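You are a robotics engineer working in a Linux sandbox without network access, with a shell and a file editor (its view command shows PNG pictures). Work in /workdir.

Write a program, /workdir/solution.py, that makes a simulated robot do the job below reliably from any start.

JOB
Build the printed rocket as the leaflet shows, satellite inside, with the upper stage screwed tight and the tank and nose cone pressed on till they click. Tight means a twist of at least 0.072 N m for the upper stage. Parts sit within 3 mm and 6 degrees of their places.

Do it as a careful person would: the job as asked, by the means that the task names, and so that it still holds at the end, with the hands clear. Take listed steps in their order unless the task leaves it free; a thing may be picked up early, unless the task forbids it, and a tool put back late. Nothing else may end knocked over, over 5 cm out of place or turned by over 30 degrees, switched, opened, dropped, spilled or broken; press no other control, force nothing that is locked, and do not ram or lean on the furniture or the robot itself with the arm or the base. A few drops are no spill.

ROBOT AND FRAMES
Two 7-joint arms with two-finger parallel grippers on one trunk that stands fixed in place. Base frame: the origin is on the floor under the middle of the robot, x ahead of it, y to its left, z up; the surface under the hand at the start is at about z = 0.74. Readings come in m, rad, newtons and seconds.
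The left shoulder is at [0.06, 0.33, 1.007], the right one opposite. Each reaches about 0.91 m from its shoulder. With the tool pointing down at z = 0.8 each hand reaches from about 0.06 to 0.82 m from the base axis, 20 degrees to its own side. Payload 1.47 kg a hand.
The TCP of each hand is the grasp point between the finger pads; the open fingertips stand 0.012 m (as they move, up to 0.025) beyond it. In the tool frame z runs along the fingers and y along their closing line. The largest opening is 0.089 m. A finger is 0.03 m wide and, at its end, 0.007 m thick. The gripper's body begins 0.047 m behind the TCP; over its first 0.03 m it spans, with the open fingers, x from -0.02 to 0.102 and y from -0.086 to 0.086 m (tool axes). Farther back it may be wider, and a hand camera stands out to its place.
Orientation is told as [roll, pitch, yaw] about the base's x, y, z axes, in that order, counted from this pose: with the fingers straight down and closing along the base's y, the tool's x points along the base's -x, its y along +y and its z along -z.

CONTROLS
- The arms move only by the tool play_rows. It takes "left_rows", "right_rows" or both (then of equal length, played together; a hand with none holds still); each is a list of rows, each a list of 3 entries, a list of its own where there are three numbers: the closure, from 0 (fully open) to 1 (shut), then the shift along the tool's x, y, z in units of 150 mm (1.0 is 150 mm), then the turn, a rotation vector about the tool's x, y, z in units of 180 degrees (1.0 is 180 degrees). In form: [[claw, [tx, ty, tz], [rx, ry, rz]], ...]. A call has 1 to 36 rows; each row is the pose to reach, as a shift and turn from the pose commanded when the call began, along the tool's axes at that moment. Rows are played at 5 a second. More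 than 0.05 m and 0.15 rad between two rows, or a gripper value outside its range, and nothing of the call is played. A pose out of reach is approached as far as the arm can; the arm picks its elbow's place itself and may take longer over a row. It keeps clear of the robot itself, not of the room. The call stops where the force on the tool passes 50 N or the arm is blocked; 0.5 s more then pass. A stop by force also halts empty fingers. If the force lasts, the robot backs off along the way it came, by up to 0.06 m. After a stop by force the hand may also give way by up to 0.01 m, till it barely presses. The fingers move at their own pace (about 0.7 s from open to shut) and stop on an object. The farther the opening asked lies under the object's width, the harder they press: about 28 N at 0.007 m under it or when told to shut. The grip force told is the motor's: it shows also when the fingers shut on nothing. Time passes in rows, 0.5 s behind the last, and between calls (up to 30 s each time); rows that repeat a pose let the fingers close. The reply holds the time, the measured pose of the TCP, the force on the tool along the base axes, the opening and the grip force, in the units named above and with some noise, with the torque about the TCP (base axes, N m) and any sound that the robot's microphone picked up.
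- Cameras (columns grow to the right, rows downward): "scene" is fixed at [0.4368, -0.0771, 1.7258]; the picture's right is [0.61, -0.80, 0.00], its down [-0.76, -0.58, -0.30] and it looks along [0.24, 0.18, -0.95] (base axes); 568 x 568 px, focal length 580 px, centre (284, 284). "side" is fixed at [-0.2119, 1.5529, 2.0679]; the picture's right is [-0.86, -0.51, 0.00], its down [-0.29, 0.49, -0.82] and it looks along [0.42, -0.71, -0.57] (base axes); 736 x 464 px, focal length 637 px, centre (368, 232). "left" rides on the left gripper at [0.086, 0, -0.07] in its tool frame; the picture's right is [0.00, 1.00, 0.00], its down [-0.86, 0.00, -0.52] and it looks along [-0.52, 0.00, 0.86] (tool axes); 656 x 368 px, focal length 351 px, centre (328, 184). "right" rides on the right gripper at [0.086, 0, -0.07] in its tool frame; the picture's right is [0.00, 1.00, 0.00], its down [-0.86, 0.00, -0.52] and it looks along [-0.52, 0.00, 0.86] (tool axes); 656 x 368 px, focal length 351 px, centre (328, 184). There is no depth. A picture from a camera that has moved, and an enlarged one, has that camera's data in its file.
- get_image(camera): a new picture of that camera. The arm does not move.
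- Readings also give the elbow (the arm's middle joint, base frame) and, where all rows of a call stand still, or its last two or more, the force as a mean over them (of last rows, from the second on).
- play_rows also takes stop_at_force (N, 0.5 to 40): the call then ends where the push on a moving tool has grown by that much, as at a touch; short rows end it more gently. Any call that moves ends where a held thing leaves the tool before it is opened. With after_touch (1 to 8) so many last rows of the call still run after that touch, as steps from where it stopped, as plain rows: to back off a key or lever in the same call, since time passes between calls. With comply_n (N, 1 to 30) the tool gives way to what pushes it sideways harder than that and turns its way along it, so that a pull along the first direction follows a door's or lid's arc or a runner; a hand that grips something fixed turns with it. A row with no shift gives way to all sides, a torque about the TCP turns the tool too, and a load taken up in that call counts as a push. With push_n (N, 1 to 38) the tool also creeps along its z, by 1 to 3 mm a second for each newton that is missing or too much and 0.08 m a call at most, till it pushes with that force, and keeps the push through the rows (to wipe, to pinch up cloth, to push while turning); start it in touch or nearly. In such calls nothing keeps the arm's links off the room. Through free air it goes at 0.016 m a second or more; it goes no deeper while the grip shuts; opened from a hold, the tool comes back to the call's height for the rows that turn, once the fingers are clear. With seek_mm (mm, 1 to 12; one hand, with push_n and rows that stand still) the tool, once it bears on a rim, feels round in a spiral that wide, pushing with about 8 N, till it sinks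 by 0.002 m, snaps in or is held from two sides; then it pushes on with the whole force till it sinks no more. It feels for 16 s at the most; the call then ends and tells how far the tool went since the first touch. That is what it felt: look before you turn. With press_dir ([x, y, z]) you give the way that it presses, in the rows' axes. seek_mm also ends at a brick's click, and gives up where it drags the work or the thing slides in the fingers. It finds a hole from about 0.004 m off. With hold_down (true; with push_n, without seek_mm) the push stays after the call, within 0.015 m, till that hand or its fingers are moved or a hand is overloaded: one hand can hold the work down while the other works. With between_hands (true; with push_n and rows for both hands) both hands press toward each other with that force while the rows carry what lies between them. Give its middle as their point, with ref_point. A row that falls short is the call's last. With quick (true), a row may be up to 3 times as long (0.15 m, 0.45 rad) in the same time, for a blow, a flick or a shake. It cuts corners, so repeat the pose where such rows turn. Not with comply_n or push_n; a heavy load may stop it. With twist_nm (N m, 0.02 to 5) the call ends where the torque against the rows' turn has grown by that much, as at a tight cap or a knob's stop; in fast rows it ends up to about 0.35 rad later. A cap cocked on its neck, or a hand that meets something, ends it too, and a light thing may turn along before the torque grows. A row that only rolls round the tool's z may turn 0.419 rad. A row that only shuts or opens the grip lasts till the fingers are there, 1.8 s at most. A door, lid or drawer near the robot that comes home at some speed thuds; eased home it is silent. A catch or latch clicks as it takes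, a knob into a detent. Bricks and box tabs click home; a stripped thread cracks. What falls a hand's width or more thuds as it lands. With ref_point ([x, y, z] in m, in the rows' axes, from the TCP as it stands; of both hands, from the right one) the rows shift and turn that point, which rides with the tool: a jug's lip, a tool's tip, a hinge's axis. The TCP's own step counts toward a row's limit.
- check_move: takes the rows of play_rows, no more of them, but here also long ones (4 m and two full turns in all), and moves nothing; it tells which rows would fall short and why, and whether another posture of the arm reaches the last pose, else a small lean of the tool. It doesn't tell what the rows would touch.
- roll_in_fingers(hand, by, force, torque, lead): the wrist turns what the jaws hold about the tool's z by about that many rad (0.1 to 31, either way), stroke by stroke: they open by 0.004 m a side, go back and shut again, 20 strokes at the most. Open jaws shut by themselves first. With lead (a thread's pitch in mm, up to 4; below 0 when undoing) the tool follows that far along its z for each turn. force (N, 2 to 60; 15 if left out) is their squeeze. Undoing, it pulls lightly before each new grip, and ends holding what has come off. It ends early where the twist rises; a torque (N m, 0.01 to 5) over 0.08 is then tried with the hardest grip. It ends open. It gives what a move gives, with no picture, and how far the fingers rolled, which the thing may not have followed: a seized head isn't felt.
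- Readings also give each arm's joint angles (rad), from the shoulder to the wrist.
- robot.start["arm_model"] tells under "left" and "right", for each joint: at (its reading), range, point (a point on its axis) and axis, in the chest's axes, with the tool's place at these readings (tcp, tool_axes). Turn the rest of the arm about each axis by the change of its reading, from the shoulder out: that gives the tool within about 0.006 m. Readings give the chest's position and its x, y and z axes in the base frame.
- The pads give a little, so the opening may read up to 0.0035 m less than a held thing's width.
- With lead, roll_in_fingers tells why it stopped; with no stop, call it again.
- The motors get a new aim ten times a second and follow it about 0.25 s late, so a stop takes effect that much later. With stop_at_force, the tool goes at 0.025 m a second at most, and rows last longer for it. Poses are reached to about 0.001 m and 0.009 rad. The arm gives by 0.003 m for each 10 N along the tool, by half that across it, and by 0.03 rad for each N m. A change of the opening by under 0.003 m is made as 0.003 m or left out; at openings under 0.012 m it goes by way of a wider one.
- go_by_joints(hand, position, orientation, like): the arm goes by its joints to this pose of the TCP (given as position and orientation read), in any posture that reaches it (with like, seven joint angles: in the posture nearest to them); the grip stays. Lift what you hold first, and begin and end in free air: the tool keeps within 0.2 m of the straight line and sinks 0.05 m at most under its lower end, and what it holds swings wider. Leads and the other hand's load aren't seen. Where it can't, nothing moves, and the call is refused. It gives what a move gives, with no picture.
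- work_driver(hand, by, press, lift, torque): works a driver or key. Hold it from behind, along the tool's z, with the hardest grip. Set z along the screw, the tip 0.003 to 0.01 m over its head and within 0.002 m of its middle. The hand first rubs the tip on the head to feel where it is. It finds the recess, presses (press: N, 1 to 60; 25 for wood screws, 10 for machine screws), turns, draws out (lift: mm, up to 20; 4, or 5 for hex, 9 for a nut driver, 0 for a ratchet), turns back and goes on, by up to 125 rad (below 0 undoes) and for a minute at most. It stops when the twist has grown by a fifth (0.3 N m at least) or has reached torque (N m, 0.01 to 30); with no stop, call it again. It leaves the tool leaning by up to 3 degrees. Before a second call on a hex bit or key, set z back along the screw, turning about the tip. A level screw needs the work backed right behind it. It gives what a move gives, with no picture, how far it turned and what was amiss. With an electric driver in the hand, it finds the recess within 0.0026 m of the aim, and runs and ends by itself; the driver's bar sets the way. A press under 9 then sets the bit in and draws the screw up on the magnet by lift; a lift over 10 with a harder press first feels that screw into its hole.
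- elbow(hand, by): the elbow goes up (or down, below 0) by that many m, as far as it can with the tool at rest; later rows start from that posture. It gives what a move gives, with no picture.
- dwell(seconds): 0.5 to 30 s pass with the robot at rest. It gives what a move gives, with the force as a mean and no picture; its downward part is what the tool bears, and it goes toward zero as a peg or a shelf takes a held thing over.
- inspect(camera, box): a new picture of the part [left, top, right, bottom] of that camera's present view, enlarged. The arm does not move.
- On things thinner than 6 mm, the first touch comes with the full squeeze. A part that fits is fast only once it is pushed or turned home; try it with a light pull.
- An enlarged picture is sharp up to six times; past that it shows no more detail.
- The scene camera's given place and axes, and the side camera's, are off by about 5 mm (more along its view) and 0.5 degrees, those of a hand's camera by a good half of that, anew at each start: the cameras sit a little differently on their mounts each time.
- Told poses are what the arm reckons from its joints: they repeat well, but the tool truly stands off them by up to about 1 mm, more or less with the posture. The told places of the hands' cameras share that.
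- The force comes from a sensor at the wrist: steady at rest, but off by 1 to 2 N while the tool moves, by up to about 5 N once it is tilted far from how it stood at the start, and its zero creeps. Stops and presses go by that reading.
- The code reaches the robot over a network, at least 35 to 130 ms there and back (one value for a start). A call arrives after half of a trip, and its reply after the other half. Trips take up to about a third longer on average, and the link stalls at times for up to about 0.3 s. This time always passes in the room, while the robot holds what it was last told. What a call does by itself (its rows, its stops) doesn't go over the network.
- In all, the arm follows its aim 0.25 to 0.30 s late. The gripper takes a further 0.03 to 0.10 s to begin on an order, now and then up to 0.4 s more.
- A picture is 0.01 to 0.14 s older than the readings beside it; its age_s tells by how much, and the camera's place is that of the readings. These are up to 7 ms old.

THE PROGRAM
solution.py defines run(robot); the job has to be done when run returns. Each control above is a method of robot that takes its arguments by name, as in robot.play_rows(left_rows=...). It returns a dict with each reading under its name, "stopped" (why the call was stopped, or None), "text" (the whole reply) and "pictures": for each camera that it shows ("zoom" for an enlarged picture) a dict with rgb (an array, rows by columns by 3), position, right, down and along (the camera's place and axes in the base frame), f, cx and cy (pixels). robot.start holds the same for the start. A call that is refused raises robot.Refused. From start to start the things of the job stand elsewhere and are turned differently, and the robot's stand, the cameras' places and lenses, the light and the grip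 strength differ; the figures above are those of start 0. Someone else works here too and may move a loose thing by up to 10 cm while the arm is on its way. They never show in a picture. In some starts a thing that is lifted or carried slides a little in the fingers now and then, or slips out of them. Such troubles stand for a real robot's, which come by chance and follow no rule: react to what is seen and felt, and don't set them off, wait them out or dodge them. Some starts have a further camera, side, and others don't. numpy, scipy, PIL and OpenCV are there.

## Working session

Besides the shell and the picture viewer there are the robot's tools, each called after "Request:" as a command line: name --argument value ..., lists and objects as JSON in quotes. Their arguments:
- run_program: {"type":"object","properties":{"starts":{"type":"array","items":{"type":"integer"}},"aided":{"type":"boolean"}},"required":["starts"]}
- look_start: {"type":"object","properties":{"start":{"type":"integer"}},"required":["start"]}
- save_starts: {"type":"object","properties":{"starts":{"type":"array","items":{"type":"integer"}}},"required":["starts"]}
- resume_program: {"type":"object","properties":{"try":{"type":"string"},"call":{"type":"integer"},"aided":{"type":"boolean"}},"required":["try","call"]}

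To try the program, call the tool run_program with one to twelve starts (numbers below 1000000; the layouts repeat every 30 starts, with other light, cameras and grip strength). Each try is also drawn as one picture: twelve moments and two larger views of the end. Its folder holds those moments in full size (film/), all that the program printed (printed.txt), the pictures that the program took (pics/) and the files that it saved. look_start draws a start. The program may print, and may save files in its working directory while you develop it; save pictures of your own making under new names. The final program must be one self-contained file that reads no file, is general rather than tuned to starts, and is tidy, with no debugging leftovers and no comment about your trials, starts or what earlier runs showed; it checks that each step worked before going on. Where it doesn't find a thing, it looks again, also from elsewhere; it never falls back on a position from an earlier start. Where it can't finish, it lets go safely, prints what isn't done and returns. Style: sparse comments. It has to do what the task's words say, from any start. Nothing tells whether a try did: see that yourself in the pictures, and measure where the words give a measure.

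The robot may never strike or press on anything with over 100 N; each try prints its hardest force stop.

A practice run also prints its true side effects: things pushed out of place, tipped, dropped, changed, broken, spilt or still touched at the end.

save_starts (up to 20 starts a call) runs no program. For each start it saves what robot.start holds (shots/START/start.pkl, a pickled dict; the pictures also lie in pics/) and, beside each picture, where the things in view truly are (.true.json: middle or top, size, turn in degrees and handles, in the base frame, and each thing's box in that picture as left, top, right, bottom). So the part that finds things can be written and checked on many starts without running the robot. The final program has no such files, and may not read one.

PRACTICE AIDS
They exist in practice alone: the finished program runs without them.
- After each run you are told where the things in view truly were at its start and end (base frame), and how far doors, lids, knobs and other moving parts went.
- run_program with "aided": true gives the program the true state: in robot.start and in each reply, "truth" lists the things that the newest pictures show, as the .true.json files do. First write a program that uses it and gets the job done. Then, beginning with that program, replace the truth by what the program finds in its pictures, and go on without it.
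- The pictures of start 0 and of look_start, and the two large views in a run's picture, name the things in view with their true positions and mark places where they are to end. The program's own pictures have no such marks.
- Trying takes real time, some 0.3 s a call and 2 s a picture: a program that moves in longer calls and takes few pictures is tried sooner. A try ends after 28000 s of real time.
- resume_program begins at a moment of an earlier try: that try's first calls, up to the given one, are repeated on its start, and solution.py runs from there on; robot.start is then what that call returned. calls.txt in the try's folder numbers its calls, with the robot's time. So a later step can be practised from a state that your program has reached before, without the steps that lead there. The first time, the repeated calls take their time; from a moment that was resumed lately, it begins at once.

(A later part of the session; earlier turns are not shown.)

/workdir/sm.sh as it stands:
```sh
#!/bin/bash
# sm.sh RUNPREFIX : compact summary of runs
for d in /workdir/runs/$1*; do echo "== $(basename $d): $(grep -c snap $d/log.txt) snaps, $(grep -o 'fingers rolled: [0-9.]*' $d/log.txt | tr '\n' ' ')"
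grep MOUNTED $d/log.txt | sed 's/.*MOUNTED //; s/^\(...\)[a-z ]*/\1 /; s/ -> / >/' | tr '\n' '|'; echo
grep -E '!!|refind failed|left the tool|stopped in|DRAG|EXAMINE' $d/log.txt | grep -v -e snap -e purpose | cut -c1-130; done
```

Request:
run_program --starts '[1,2,10,21,25,6,7,23,28]' --aided true

```text
start 1: the program ran to its end; ended at 382 s after 156 calls; force stops 0; side effects: none; picture: runs/030_start1/film.png
truly, at the start (base frame, m): rocket stand middle [0.655, -0.097, 0.783], turned -131.0 degrees; rocket fin middle [0.563, 0.167, 0.766], turned -90.0 degrees; rocket fin middle [0.647, 0.167, 0.766], turned -90.0 degrees; rocket fin middle [0.563, 0.077, 0.766], turned -90.0 degrees; rocket fin middle [0.647, 0.077, 0.766], turned -90.0 degrees; rocket booster middle [0.7, 0.17, 0.785], turned 0.0 degrees; rocket booster middle [0.7, 0.08, 0.785], turned 0.0 degrees; rocket collar middle [0.691, -0.363, 0.75], turned -90.0 degrees; model satellite middle [0.541, -0.315, 0.756], turned -90.0 degrees; fuel tank middle [0.672, -0.291, 0.768], turned 19.0 degrees; upper stage middle [0.586, -0.319, 0.764], turned 1.0 degrees; nose cone middle [0.634, -0.389, 0.762], turned 6.0 degrees; fin tray middle [0.625, 0.125, 0.748], turned -90.0 degrees; rocket section tray middle [0.625, -0.315, 0.747], turned -90.0 degrees
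truly, at the end (base frame, m): rocket stand middle [0.388, 0.003, 0.783], turned -135.0 degrees; rocket fin middle [0.427, 0.003, 0.79], turned 0.0 degrees; rocket fin middle [0.389, -0.036, 0.79], turned -90.0 degrees; rocket fin middle [0.389, 0.041, 0.79], turned 90.0 degrees; rocket fin middle [0.35, 0.003, 0.79], turned 180.0 degrees; rocket booster middle [0.7, 0.17, 0.785], turned 0.0 degrees; rocket booster middle [0.699, 0.08, 0.785], turned 0.0 degrees; rocket collar middle [0.691, -0.363, 0.75], turned -90.0 degrees; model satellite middle [0.541, -0.315, 0.756], turned -90.0 degrees; fuel tank middle [0.672, -0.291, 0.768], turned 19.0 degrees; upper stage middle [0.586, -0.319, 0.764], turned 1.0 degrees; nose cone middle [0.634, -0.389, 0.762], turned 6.0 degrees; rocket section tray middle [0.625, -0.315, 0.747], turned -90.0 degrees
Setback: dropped on purpose.
Setback: dropped on purpose.
Setback: dropped on purpose.
The rocket is built.

start 2: the program ran to its end; ended at 870 s after 340 calls; force stops 0; side effects: none; picture: runs/030_start2/film.png
truly, at the start (base frame, m): rocket stand middle [0.675, 0.047, 0.783], turned 86.0 degrees; rocket fin middle [0.564, 0.307, 0.766], turned -90.0 degrees; rocket fin middle [0.648, 0.307, 0.766], turned -90.0 degrees; rocket fin middle [0.564, 0.217, 0.766], turned -90.0 degrees; rocket fin middle [0.648, 0.217, 0.766], turned -90.0 degrees; rocket booster middle [0.701, 0.311, 0.785], turned 0.0 degrees; rocket booster middle [0.701, 0.221, 0.785], turned 0.0 degrees; rocket collar middle [0.679, -0.214, 0.75], turned -88.0 degrees; model satellite middle [0.527, -0.17, 0.756], turned -88.0 degrees; fuel tank middle [0.672, -0.118, 0.786], turned -83.0 degrees; upper stage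 middle [0.59, -0.116, 0.764], turned -88.0 degrees; nose cone middle [0.593, -0.185, 0.762], turned 158.0 degrees; fin tray middle [0.626, 0.266, 0.748], turned -90.0 degrees; rocket section tray middle [0.611, -0.168, 0.747], turned -88.0 degrees
truly, at the end (base frame, m): rocket stand middle [0.391, 0.0, 0.783], turned 45.0 degrees; rocket fin middle [0.352, 0.0, 0.79], turned -180.0 degrees; rocket fin middle [0.391, -0.038, 0.79], turned -89.0 degrees; rocket fin middle [0.391, 0.039, 0.79], turned 90.0 degrees; rocket fin middle [0.43, 0.001, 0.79], turned 0.0 degrees; rocket booster middle [0.702, 0.311, 0.785], turned 0.0 degrees; rocket booster middle [0.702, 0.221, 0.785], turned 0.0 degrees; rocket collar middle [0.679, -0.214, 0.75], turned -88.0 degrees; model satellite middle [0.527, -0.17, 0.756], turned -88.0 degrees; fuel tank middle [0.672, -0.118, 0.786], turned -83.0 degrees; upper stage middle [0.59, -0.116, 0.764], turned -88.0 degrees; nose cone middle [0.593, -0.185, 0.762], turned 158.0 degrees
Setback: the stand is no longer where it was.
Setback: dropped on purpose.
Setback: dropped on purpose.
Setback: dropped on purpose.
Setback: found no fin.
Setback: found no fin.
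The rocket is built.

start 10: the program ran to its end; ended at 529 s after 237 calls; force stops 0; side effects: none; picture: runs/030_start10/film.png
truly, at the start (base frame, m): rocket stand middle [0.593, 0.05, 0.783], turned -91.0 degrees; rocket fin middle [0.578, 0.311, 0.766], turned -90.0 degrees; rocket fin middle [0.662, 0.312, 0.766], turned -90.0 degrees; rocket fin middle [0.578, 0.221, 0.766], turned -90.0 degrees; rocket fin middle [0.662, 0.222, 0.766], turned -90.0 degrees; rocket booster middle [0.715, 0.315, 0.785], turned 0.0 degrees; rocket booster middle [0.715, 0.225, 0.785], turned 0.0 degrees; rocket collar middle [0.671, -0.21, 0.75], turned -89.0 degrees; model satellite middle [0.52, -0.165, 0.756], turned -89.0 degrees; fuel tank middle [0.665, -0.114, 0.786], turned -84.0 degrees; upper stage middle [0.582, -0.152, 0.764], turned -2.0 degrees; nose cone middle [0.567, -0.213, 0.762], turned 32.0 degrees; rocket section tray middle [0.604, -0.163, 0.747], turned -89.0 degrees; fin tray middle [0.64, 0.27, 0.748], turned -90.0 degrees
truly, at the end (base frame, m): rocket stand middle [0.389, -0.002, 0.783], turned -135.0 degrees; rocket fin middle [0.35, -0.002, 0.79], turned 180.0 degrees; rocket fin middle [0.428, -0.002, 0.79], turned 0.0 degrees; rocket fin middle [0.389, 0.036, 0.79], turned 90.0 degrees; rocket fin middle [0.389, -0.041, 0.79], turned -90.0 degrees; rocket booster middle [0.716, 0.316, 0.785], turned 0.0 degrees; rocket booster middle [0.716, 0.227, 0.785], turned 0.0 degrees; rocket collar middle [0.671, -0.21, 0.75], turned -89.0 degrees; model satellite middle [0.52, -0.165, 0.756], turned -89.0 degrees; fuel tank middle [0.665, -0.114, 0.786], turned -84.0 degrees; upper stage middle [0.582, -0.152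, 0.764], turned -2.0 degrees; nose cone middle [0.567, -0.213, 0.762], turned 32.0 degrees
Setback: dropped on purpose.
Setback: dropped on purpose.
Setback: dropped on purpose.
Setback: missed the fin.
Setback: found no way to take the fin over.
Setback: found no way to take the fin over.
Setback: the fin has to be taken anew.
Setback: found no way to take the fin over.
Setback: found no way to take the fin over.
Setback: found no way to take the fin over.
The rocket is built.

start 21: the program ran to its end; ended at 424 s after 170 calls; force stops 0; side effects: none; picture: runs/030_start21/film.png
truly, at the start (base frame, m): rocket stand middle [0.64, -0.042, 0.783], turned 29.0 degrees; rocket fin middle [0.616, 0.221, 0.766], turned -90.0 degrees; rocket fin middle [0.7, 0.22, 0.766], turned -90.0 degrees; rocket fin middle [0.616, 0.131, 0.766], turned -90.0 degrees; rocket fin middle [0.7, 0.13, 0.766], turned -90.0 degrees; rocket booster middle [0.753, 0.224, 0.785], turned 0.0 degrees; rocket booster middle [0.753, 0.134, 0.785], turned 0.0 degrees; rocket collar middle [0.746, -0.347, 0.75], turned -147.0 degrees; model satellite middle [0.591, -0.265, 0.756], turned -90.0 degrees; fuel tank middle [0.747, -0.246, 0.768], turned -42.0 degrees; upper stage middle [0.649, -0.244, 0.764], turned 35.0 degrees; nose cone middle [0.641, -0.34, 0.762], turned 128.0 degrees; fin tray middle [0.678, 0.179, 0.748], turned -90.0 degrees
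truly, at the end (base frame, m): rocket stand middle [0.443, 0.0, 0.783], turned 48.0 degrees; rocket fin middle [0.404, -0.002, 0.79], turned -177.0 degrees; rocket fin middle [0.445, -0.039, 0.79], turned -87.0 degrees; rocket fin middle [0.442, 0.039, 0.79], turned 93.0 degrees; rocket fin middle [0.482, 0.001, 0.79], turned 1.0 degrees; rocket booster middle [0.753, 0.224, 0.785], turned 0.0 degrees; rocket booster middle [0.752, 0.134, 0.785], turned 0.0 degrees; rocket collar middle [0.746, -0.347, 0.75], turned -147.0 degrees; model satellite middle [0.591, -0.265, 0.756], turned -90.0 degrees; fuel tank middle [0.747, -0.246, 0.768], turned -42.0 degrees; upper stage middle [0.649, -0.244, 0.764], turned 35.0 degrees; nose cone middle [0.641, -0.34, 0.762], turned 128.0 degrees
Setback: the stand is no longer where it was.
Setback: dropped on purpose.
Setback: dropped on purpose.
Setback: dropped on purpose.
The rocket is built.

start 25: the program ran to its end; ended at 745 s after 300 calls; force stops 0; side effects: none; picture: runs/030_start25/film.png
truly, at the start (base frame, m): rocket stand middle [0.578, -0.101, 0.783], turned -169.0 degrees; rocket fin middle [0.569, 0.174, 0.766], turned -95.0 degrees; rocket fin middle [0.653, 0.166, 0.766], turned -95.0 degrees; rocket fin middle [0.561, 0.084, 0.766], turned -95.0 degrees; rocket fin middle [0.644, 0.077, 0.766], turned -95.0 degrees; rocket booster middle [0.706, 0.165, 0.785], turned -5.0 degrees; rocket booster middle [0.698, 0.076, 0.785], turned -5.0 degrees; rocket collar middle [0.681, -0.348, 0.75], turned 134.0 degrees; model satellite middle [0.541, -0.315, 0.756], turned -90.0 degrees; fuel tank middle [0.687, -0.267, 0.786], turned -85.0 degrees; upper stage middle [0.601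, -0.308, 0.764], turned 40.0 degrees; nose cone middle [0.605, -0.367, 0.773], turned -90.0 degrees; rocket section tray middle [0.625, -0.315, 0.747], turned -90.0 degrees; fin tray middle [0.627, 0.127, 0.748], turned -95.0 degrees
truly, at the end (base frame, m): rocket stand middle [0.391, 0.0, 0.783], turned -135.0 degrees; rocket fin middle [0.392, -0.039, 0.79], turned -90.0 degrees; rocket fin middle [0.43, 0.001, 0.79], turned 0.0 degrees; rocket fin middle [0.391, 0.039, 0.79], turned 90.0 degrees; rocket fin middle [0.353, 0.0, 0.79], turned -180.0 degrees; rocket booster middle [0.684, 0.149, 0.785], turned -6.0 degrees; rocket booster middle [0.674, 0.059, 0.785], turned 9.0 degrees; rocket collar middle [0.681, -0.348, 0.75], turned 134.0 degrees; model satellite middle [0.541, -0.315, 0.756], turned -90.0 degrees; fuel tank middle [0.687, -0.267, 0.786], turned -85.0 degrees; upper stage middle [0.601, -0.308, 0.764], turned 40.0 degrees; nose cone middle [0.605, -0.367, 0.773], turned -90.0 degrees; rocket section tray middle [0.625, -0.315, 0.747], turned -90.0 degrees
Setback: dropped on purpose.
Setback: dropped on purpose.
Setback: dropped on purpose.
Setback: found no way to take the fin.
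Setback: the fin is no longer where it was.
Setback: dropped on purpose.
Setback: the fin has to be taken anew.
The rocket is built.

start 6: the program ran to its end; ended at 445 s after 203 calls; force stops 0; side effects: none; picture: runs/030_start6/film.png
truly, at the start (base frame, m): rocket stand middle [0.6, 0.053, 0.783], turned 38.0 degrees; rocket fin middle [0.613, 0.316, 0.766], turned -90.0 degrees; rocket fin middle [0.697, 0.316, 0.766], turned -90.0 degrees; rocket fin middle [0.613, 0.226, 0.766], turned -90.0 degrees; rocket fin middle [0.697, 0.226, 0.766], turned -90.0 degrees; rocket booster middle [0.75, 0.32, 0.785], turned 0.0 degrees; rocket booster middle [0.75, 0.23, 0.785], turned 0.0 degrees; rocket collar middle [0.735, -0.239, 0.75], turned 152.0 degrees; model satellite middle [0.579, -0.171, 0.756], turned -89.0 degrees; fuel tank middle [0.724, -0.119, 0.786], turned -84.0 degrees; upper stage middle [0.653, -0.129, 0.764], turned -134.0 degrees; nose cone middle [0.636, -0.226, 0.762], turned 69.0 degrees
truly, at the end (base frame, m): rocket stand middle [0.429, 0.001, 0.783], turned 48.0 degrees; rocket fin middle [0.468, 0.004, 0.79], turned 4.0 degrees; rocket fin middle [0.39, -0.001, 0.79], turned -176.0 degrees; rocket fin middle [0.431, -0.038, 0.79], turned -86.0 degrees; rocket fin middle [0.426, 0.04, 0.79], turned 93.0 degrees; rocket booster middle [0.749, 0.324, 0.785], turned 0.0 degrees; rocket booster middle [0.75, 0.234, 0.785], turned 0.0 degrees; rocket collar middle [0.735, -0.239, 0.75], turned 152.0 degrees; model satellite middle [0.579, -0.171, 0.756], turned -89.0 degrees; fuel tank middle [0.724, -0.119, 0.786], turned -84.0 degrees; upper stage middle [0.653, -0.129, 0.764], turned -134.0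 degrees; nose cone middle [0.636, -0.226, 0.762], turned 69.0 degrees
Setback: dropped on purpose.
Setback: dropped on purpose.
The rocket is built.

start 7: the program ran to its end; ended at 570 s after 229 calls; force stops 0; side effects: none; picture: runs/030_start7/film.png
truly, at the start (base frame, m): rocket stand middle [0.71, 0.067, 0.783], turned -179.0 degrees; rocket fin middle [0.622, 0.31, 0.766], turned -89.0 degrees; rocket fin middle [0.706, 0.311, 0.766], turned -89.0 degrees; rocket fin middle [0.623, 0.22, 0.766], turned -89.0 degrees; rocket fin middle [0.707, 0.221, 0.766], turned -89.0 degrees; rocket booster middle [0.759, 0.316, 0.785], turned 1.0 degrees; rocket booster middle [0.76, 0.226, 0.785], turned 1.0 degrees; rocket collar middle [0.738, -0.235, 0.75], turned -112.0 degrees; model satellite middle [0.587, -0.17, 0.756], turned -87.0 degrees; fuel tank middle [0.73, -0.113, 0.786], turned -82.0 degrees; upper stage middle [0.651, -0.154, 0.764], turned 143.0 degrees; nose cone middle [0.623, -0.231, 0.762], turned -107.0 degrees
truly, at the end (base frame, m): rocket stand middle [0.436, -0.002, 0.783], turned -131.0 degrees; rocket fin middle [0.475, 0.002, 0.79], turned 4.0 degrees; rocket fin middle [0.397, -0.005, 0.79], turned -176.0 degrees; rocket fin middle [0.439, -0.04, 0.79], turned -85.0 degrees; rocket fin middle [0.433, 0.037, 0.79], turned 94.0 degrees; rocket booster middle [0.759, 0.315, 0.785], turned 1.0 degrees; rocket booster middle [0.76, 0.225, 0.785], turned 1.0 degrees; rocket collar middle [0.738, -0.235, 0.75], turned -112.0 degrees; model satellite middle [0.587, -0.17, 0.756], turned -87.0 degrees; fuel tank middle [0.73, -0.113, 0.786], turned -82.0 degrees; upper stage middle [0.651, -0.154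, 0.764], turned 143.0 degrees; nose cone middle [0.623, -0.231, 0.762], turned -107.0 degrees
Setback: dropped on purpose.
Setback: dropped on purpose.
Setback: found no way to take the fin.
Setback: found no way to take the fin.
Setback: the fin is no longer where it was.
Setback: dropped on purpose.
The rocket is built.

start 23: the program ran to its end; ended at 527 s after 193 calls; force stops 0; side effects: none; picture: runs/030_start23/film.png
truly, at the start (base frame, m): rocket stand middle [0.638, 0.055, 0.783], turned -14.0 degrees; rocket fin middle [0.663, 0.317, 0.766], turned -90.0 degrees; rocket fin middle [0.747, 0.317, 0.766], turned -90.0 degrees; rocket fin middle [0.663, 0.227, 0.766], turned -90.0 degrees; rocket fin middle [0.747, 0.227, 0.766], turned -90.0 degrees; rocket booster middle [0.8, 0.32, 0.785], turned 0.0 degrees; rocket booster middle [0.8, 0.23, 0.785], turned 0.0 degrees; rocket collar middle [0.754, -0.216, 0.75], turned 111.0 degrees; model satellite middle [0.625, -0.169, 0.756], turned -90.0 degrees; fuel tank middle [0.755, -0.14, 0.768], turned -7.0 degrees; upper stage middle [0.689, -0.116, 0.764], turned -90.0 degrees; nose cone middle [0.673, -0.211, 0.762], turned -112.0 degrees
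truly, at the end (base frame, m): rocket stand middle [0.472, 0.002, 0.783], turned 51.0 degrees; rocket fin middle [0.433, -0.002, 0.79], turned -174.0 degrees; rocket fin middle [0.476, -0.037, 0.79], turned -83.0 degrees; rocket fin middle [0.467, 0.04, 0.79], turned 96.0 degrees; rocket fin middle [0.773, 0.191, 0.747], turned -47.0 degrees; rocket booster middle [0.801, 0.32, 0.785], turned 0.0 degrees; rocket booster middle [0.801, 0.231, 0.785], turned -1.0 degrees; rocket collar middle [0.754, -0.216, 0.75], turned 111.0 degrees; model satellite middle [0.625, -0.169, 0.756], turned -90.0 degrees; fuel tank middle [0.755, -0.14, 0.768], turned -7.0 degrees; upper stage middle [0.689, -0.116, 0.764], turned -90.0 degrees; nose cone middle [0.673, -0.211, 0.762], turned -112.0 degrees
Setback: dropped on purpose.
Setback: dropped on purpose.
Setback: dropped on purpose.
Setback: found no way to take the fin.
Setback: found no way to take the fin.
Setback: found no way to take the fin.
Setback: found no way to take the fin.
Setback: the fin is no longer where it was.
Setback: found no way to take the fin.
Setback: found no way to take the fin.
Setback: found no way to take the fin.
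Setback: found no way to take the fin.
Setback: found no way to take the fin.
Setback: found no way to take the fin.
Setback: found no way to take the fin.
Not done: fin.

start 28: the program ran to its end; ended at 636 s after 277 calls; force stops 0; side effects: none; picture: runs/030_start28/film.png
truly, at the start (base frame, m): rocket stand middle [0.689, 0.006, 0.783], turned -162.0 degrees; rocket fin middle [0.613, 0.266, 0.766], turned -90.0 degrees; rocket fin middle [0.697, 0.266, 0.766], turned -90.0 degrees; rocket fin middle [0.613, 0.176, 0.766], turned -90.0 degrees; rocket fin middle [0.697, 0.176, 0.766], turned -90.0 degrees; rocket booster middle [0.75, 0.27, 0.785], turned 0.0 degrees; rocket booster middle [0.75, 0.18, 0.785], turned 0.0 degrees; rocket collar middle [0.711, -0.244, 0.75], turned -179.0 degrees; model satellite middle [0.591, -0.215, 0.756], turned -90.0 degrees; fuel tank middle [0.737, -0.167, 0.786], turned -85.0 degrees; upper stage middle [0.655, -0.163, 0.764], turned -90.0 degrees; nose cone middle [0.618, -0.288, 0.762], turned -36.0 degrees
truly, at the end (base frame, m): rocket stand middle [0.443, -0.005, 0.783], turned 51.0 degrees; rocket fin middle [0.439, 0.033, 0.79], turned 96.0 degrees; rocket fin middle [0.482, -0.002, 0.79], turned 6.0 degrees; rocket fin middle [0.448, -0.044, 0.79], turned -84.0 degrees; rocket fin middle [0.405, -0.009, 0.79], turned -173.0 degrees; rocket booster middle [0.768, 0.268, 0.785], turned 0.0 degrees; rocket booster middle [0.768, 0.178, 0.785], turned 1.0 degrees; rocket collar middle [0.711, -0.244, 0.75], turned -179.0 degrees; model satellite middle [0.591, -0.215, 0.756], turned -90.0 degrees; fuel tank middle [0.737, -0.167, 0.786], turned -85.0 degrees; upper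 stage middle [0.655, -0.163, 0.764], turned -90.0 degrees; nose cone middle [0.618, -0.288, 0.762], turned -36.0 degrees
Setback: dropped on purpose.
Setback: dropped on purpose.
Setback: the fin slipped out of the fingers.
Setback: stopped on the way: stopped (left hand): the held thing left the tool; the commanded pose is now the measured one.
Setback: dropped on purpose.
Setback: missed the fin.
Setback: the fin slipped out of the fingers.
The rocket is built.
```

```bash
cd /workdir && ls && wc -l src/*.py && ./sm.sh 030 | head -200
```

```text
build.py
dev
ls_true.py
mont.py
pics
runs
shots
sm.sh
solution.py
src
src_bak1
src_bak2
src_bak3
src_bak4
start0
tr.sh
v
   20 src/s0_head.py
  183 src/s1_geom.py
  127 src/s2_parts.py
  335 src/s3_vision.py
  193 src/s4_arm.py
  170 src/s5_plan.py
  186 src/s6_job.py
  253 src/s7_hands.py
  254 src/s8_job.py
    7 src/s9_run.py
 1728 total
== 030_start1: 0 snaps, 
fin 0.0 >0.0|fin 1.4 >1.4|fin 22.0 2.1 >2.1|fin 1.5 >1.5|
== 030_start10: 0 snaps, 
fin 2.0 >2.0|fin 0.3 >0.3|fin 36.3 1.9 >1.9|fin 47.1 2.1 >2.1|
[148 350s] !! missed the fin
[161 378s] EXAMINE fin 0.89 [157, 159, 161] [608.5 271.1 747.6] [636.1 288.3 748.3][165.7  89.6  88. ]
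[170 397s] !! found no way to take the fin over
[183 418s] !! found no way to take the fin over
[188 430s] !! the fin has to be taken anew
[197 442s] !! found no way to take the fin over
[210 465s] !! found no way to take the fin over
[213 470s] !! found no way to take the fin over
== 030_start2: 0 snaps, 
fin 0.3 >0.3|fin -0.4 >-0.4|fin 9.1 1.6 >1.6|fin 0.2 >0.2|
[29 74s] refind failed stand
[29 74s] !! the stand is no longer where it was
[180 479s] DRAG fin tilt 0 got [ -4.1  -15.13  -0.69] 0
[255 649s] !! found no fin
[306 782s] !! found no fin
== 030_start21: 0 snaps, 
fin 0.2 >0.2|fin 0.6 >0.6|fin 0.5 >0.5|fin 47.0 2.1 >2.1|
[10 27s] refind failed stand
[10 27s] !! the stand is no longer where it was
[140 336s] EXAMINE fin 0.66 [136, 138, 140] [694.8 174.4 767.5] [691.8 152.  744.1][  82.4   90.2 -179.9]
[147 351s] !! go_by_joints was refused: it found no way there; nothing moved
== 030_start23: 0 snaps, 
fin -0.1 >-0.1|fin 0.3 >0.3|fin 45.1 >1.0|
[155 410s] EXAMINE fin 0.85 [155] [773.6 190.6 746.2] [775.2 223.1 746.1][-139.1   89.1   89.3]
[155 410s] refind failed nose cone
[155 410s] !! found no way to take the fin
[157 415s] EXAMINE fin 0.86 [157] [773.8 190.5 746. ] [775.5 223.  745.7][-139.1   89.3   89.9]
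[157 415s] refind failed nose cone
[157 415s] !! found no way to take the fin
[159 422s] EXAMINE fin 0.84 [159] [773.8 190.9 745.7] [775.3 223.4 745.8][-138.9   89.5   89.3]
[159 422s] refind failed nose cone
[159 422s] !! found no way to take the fin
[161 428s] EXAMINE fin 0.86 [161] [774.  191.1 745.4] [775.3 223.6 745.6][-138.6   89.3   88.9]
[161 428s] !! found no way to take the fin
[163 435s] EXAMINE fin 0.00 [163] [774.  191.1 745.4] [775.3 223.6 745.6][-138.6   89.3   88.9]
[163 435s] !! the fin is no longer where it was
[180 485s] EXAMINE fin 0.85 [180] [773.9 190.6 745.8] [775.6 223.1 745.7][-139.2   89.    89.4]
[180 485s] refind failed nose cone
[180 485s] !! found no way to take the fin
[182 490s] EXAMINE fin 0.88 [182] [773.8 190.8 746. ] [775.4 223.3 746.4][-139.    90.3   89.3]
[182 490s] refind failed nose cone
[182 490s] !! found no way to take the fin
[184 495s] EXAMINE fin 0.86 [184] [773.8 190.9 745.7] [775.4 223.4 745.7][-139.1   89.1   89.3]
[184 495s] refind failed nose cone
[184 495s] !! found no way to take the fin
[186 502s] EXAMINE fin 0.82 [186] [774.1 190.8 745.5] [775.7 223.3 745.3][-139.2   89.1   89.8]
[186 502s] refind failed nose cone
[186 502s] !! found no way to take the fin
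[188 507s] EXAMINE fin 0.85 [188] [774.1 190.8 745.2] [775.7 223.3 745. ][-139.1   89.    89.5]
[188 507s] refind failed nose cone
[188 507s] !! found no way to take the fin
[190 513s] EXAMINE fin 0.83 [190] [774.4 190.6 744.9] [776.  223.1 744.7][-139.1   88.9   89.4]
[190 513s] refind failed nose cone
[190 513s] !! found no way to take the fin
[192 519s] EXAMINE fin 0.85 [192] [774.2 191.2 744.6] [775.9 223.7 744.6][-139.2   89.4   89.5]
[192 519s] refind failed nose cone
[192 519s] !! found no way to take the fin
== 030_start25: 0 snaps, 
fin -0.2 >-0.2|fin 0.6 >0.6|fin 2.7 1.3 >1.3|fin 1.1 >1.1|
[113 260s] EXAMINE fin 0.52 [113] [668.9 152.8 755.2] [646.1 175.9 757.7][  0.9 101.3 -94.8]
[122 275s] EXAMINE fin 0.67 [120, 122] [669.8 153.  754. ] [648.3 176.4 761.2][  0.3 107.6 -89. ]
[130 319s] DRAG fin tilt 0 got [ -0.8  -21.23   1.32] 6
[143 359s] DRAG fin tilt 0 got [-18.58  -7.89  -0.37] 1
[148 370s] EXAMINE fin 0.63 [148] [656.2 125.9 744.5] [634.4 149.1 751.1][  0.2  98.6 -82. ]
[161 419s] DRAG fin tilt 34 got [  1.33 -10.32   4.91] 7
[166 432s] !! found no way to take the fin
[205 529s] DRAG fin tilt 34 got [ 13.42 -24.12   0.51] 3
[210 540s] !! the fin is no longer where it was
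[237 618s] refind failed fin
[239 620s] EXAMINE fin 0.52 [239] [649.7  90.3 747.7] [631.5 116.7 742.2][ -8.6  82.3 -96.2]
[247 641s] DRAG fin tilt 0 got [-10.43   0.28   4.79] 10
[270 685s] !! the fin has to be taken anew
== 030_start28: 0 snaps, 
fin 0.2 >0.2|fin 1.3 >1.3|fin 42.8 >1.2|fin 0.9 >0.9|
[86 201s] !! the fin slipped out of the fingers
[87 202s]     go_by_joints stopped (left hand): the held thing left the tool; the commanded pose is now the measured one []
[87 202s] !! stopped on the way: stopped (left hand): the held thing left the tool; the commanded pose is now the measured one
[124 311s] refind failed fin
[130 317s] EXAMINE fin 0.62 [126, 128, 130] [567.7 197.7 753.1] [549.2 223.7 759.4][-99.3  88.4  73. ]
[143 341s] !! missed the fin
[158 393s] DRAG fin tilt 0 got [0.61 8.29 0.49] 1
[165 403s] !! go_by_joints was refused: it found no way there; nothing moved
[178 428s]     go_by_joints stopped (right hand): the held thing left the tool; the commanded pose is now the measured one ['heard
[178 428s] !! the fin slipped out of the fingers
[197 468s] EXAMINE fin 0.75 [193, 195, 197] [606.9 190.1 747.8] [586.  215.1 748.7][-96.4  89.8  87.7]
[205 489s] DRAG fin tilt 0 got [10.47  0.41  0.94] 1
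[214 499s] EXAMINE fin 0.73 [210, 212, 214] [616.7 190.4 747.4] [596.1 215.5 749.2][-96.8  90.1  85.7]
[254 593s] !! go_by_joints was refused: it found no way there; nothing moved
== 030_start6: 0 snaps, 
fin 0.5 >0.5|fin 0.1 >0.1|fin 0.7 >0.7|fin 0.1 >0.1|
[95 231s] refind failed fin
[101 237s] EXAMINE fin 0.61 [97, 99, 101] [565.9 198.  755.5] [595.2 186.  748. ][111.2  83.  101.8]
[104 244s] refind failed fin
[107 250s] refind failed fin
[112 261s] DRAG fin tilt 0 got [ 8.09 -0.54  0.51] 5
[115 265s] refind failed fin
[124 276s] EXAMINE fin 0.49 [120, 122, 124] [573.5 198.3 753. ] [603.3 186.4 747.2][112.3  87.4 101.8]
[164 365s] refind failed fin
[170 372s] EXAMINE fin 0.67 [166, 168, 170] [630.3 251.1 747.4] [661.8 243.  749. ][-148.4   89.4  -85.7]
== 030_start7: 0 snaps, 
fin -0.1 >-0.1|fin 0.8 >0.8|fin 1.4 >1.4|fin 10.8 1.9 >1.9|
[111 266s] EXAMINE fin 0.59 [107, 109, 111] [588.1 217.7 747.3] [619.7 225.7 747.5][-119.6   89.4  -88.8]
[111 266s] !! found no way to take the fin
[117 285s] EXAMINE fin 0.57 [113, 115, 117] [588.  217.7 747.2] [619.6 225.6 747.2][-119.7   89.1  -89.1]
[117 285s] refind failed nose cone
[117 285s] refind failed fin
[117 285s] !! found no way to take the fin
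[123 300s] EXAMINE fin 0.35 [119, 121, 123] [603.  268.  716.4] [574.1 272.1 702. ][ 45.2  54.9 -94.3]
[123 300s] !! the fin is no longer where it was
[143 383s] DRAG fin tilt 0 got [29.08 -2.2  -1.46] 6
[146 387s] refind failed fin
[202 509s] refind failed nose cone
```

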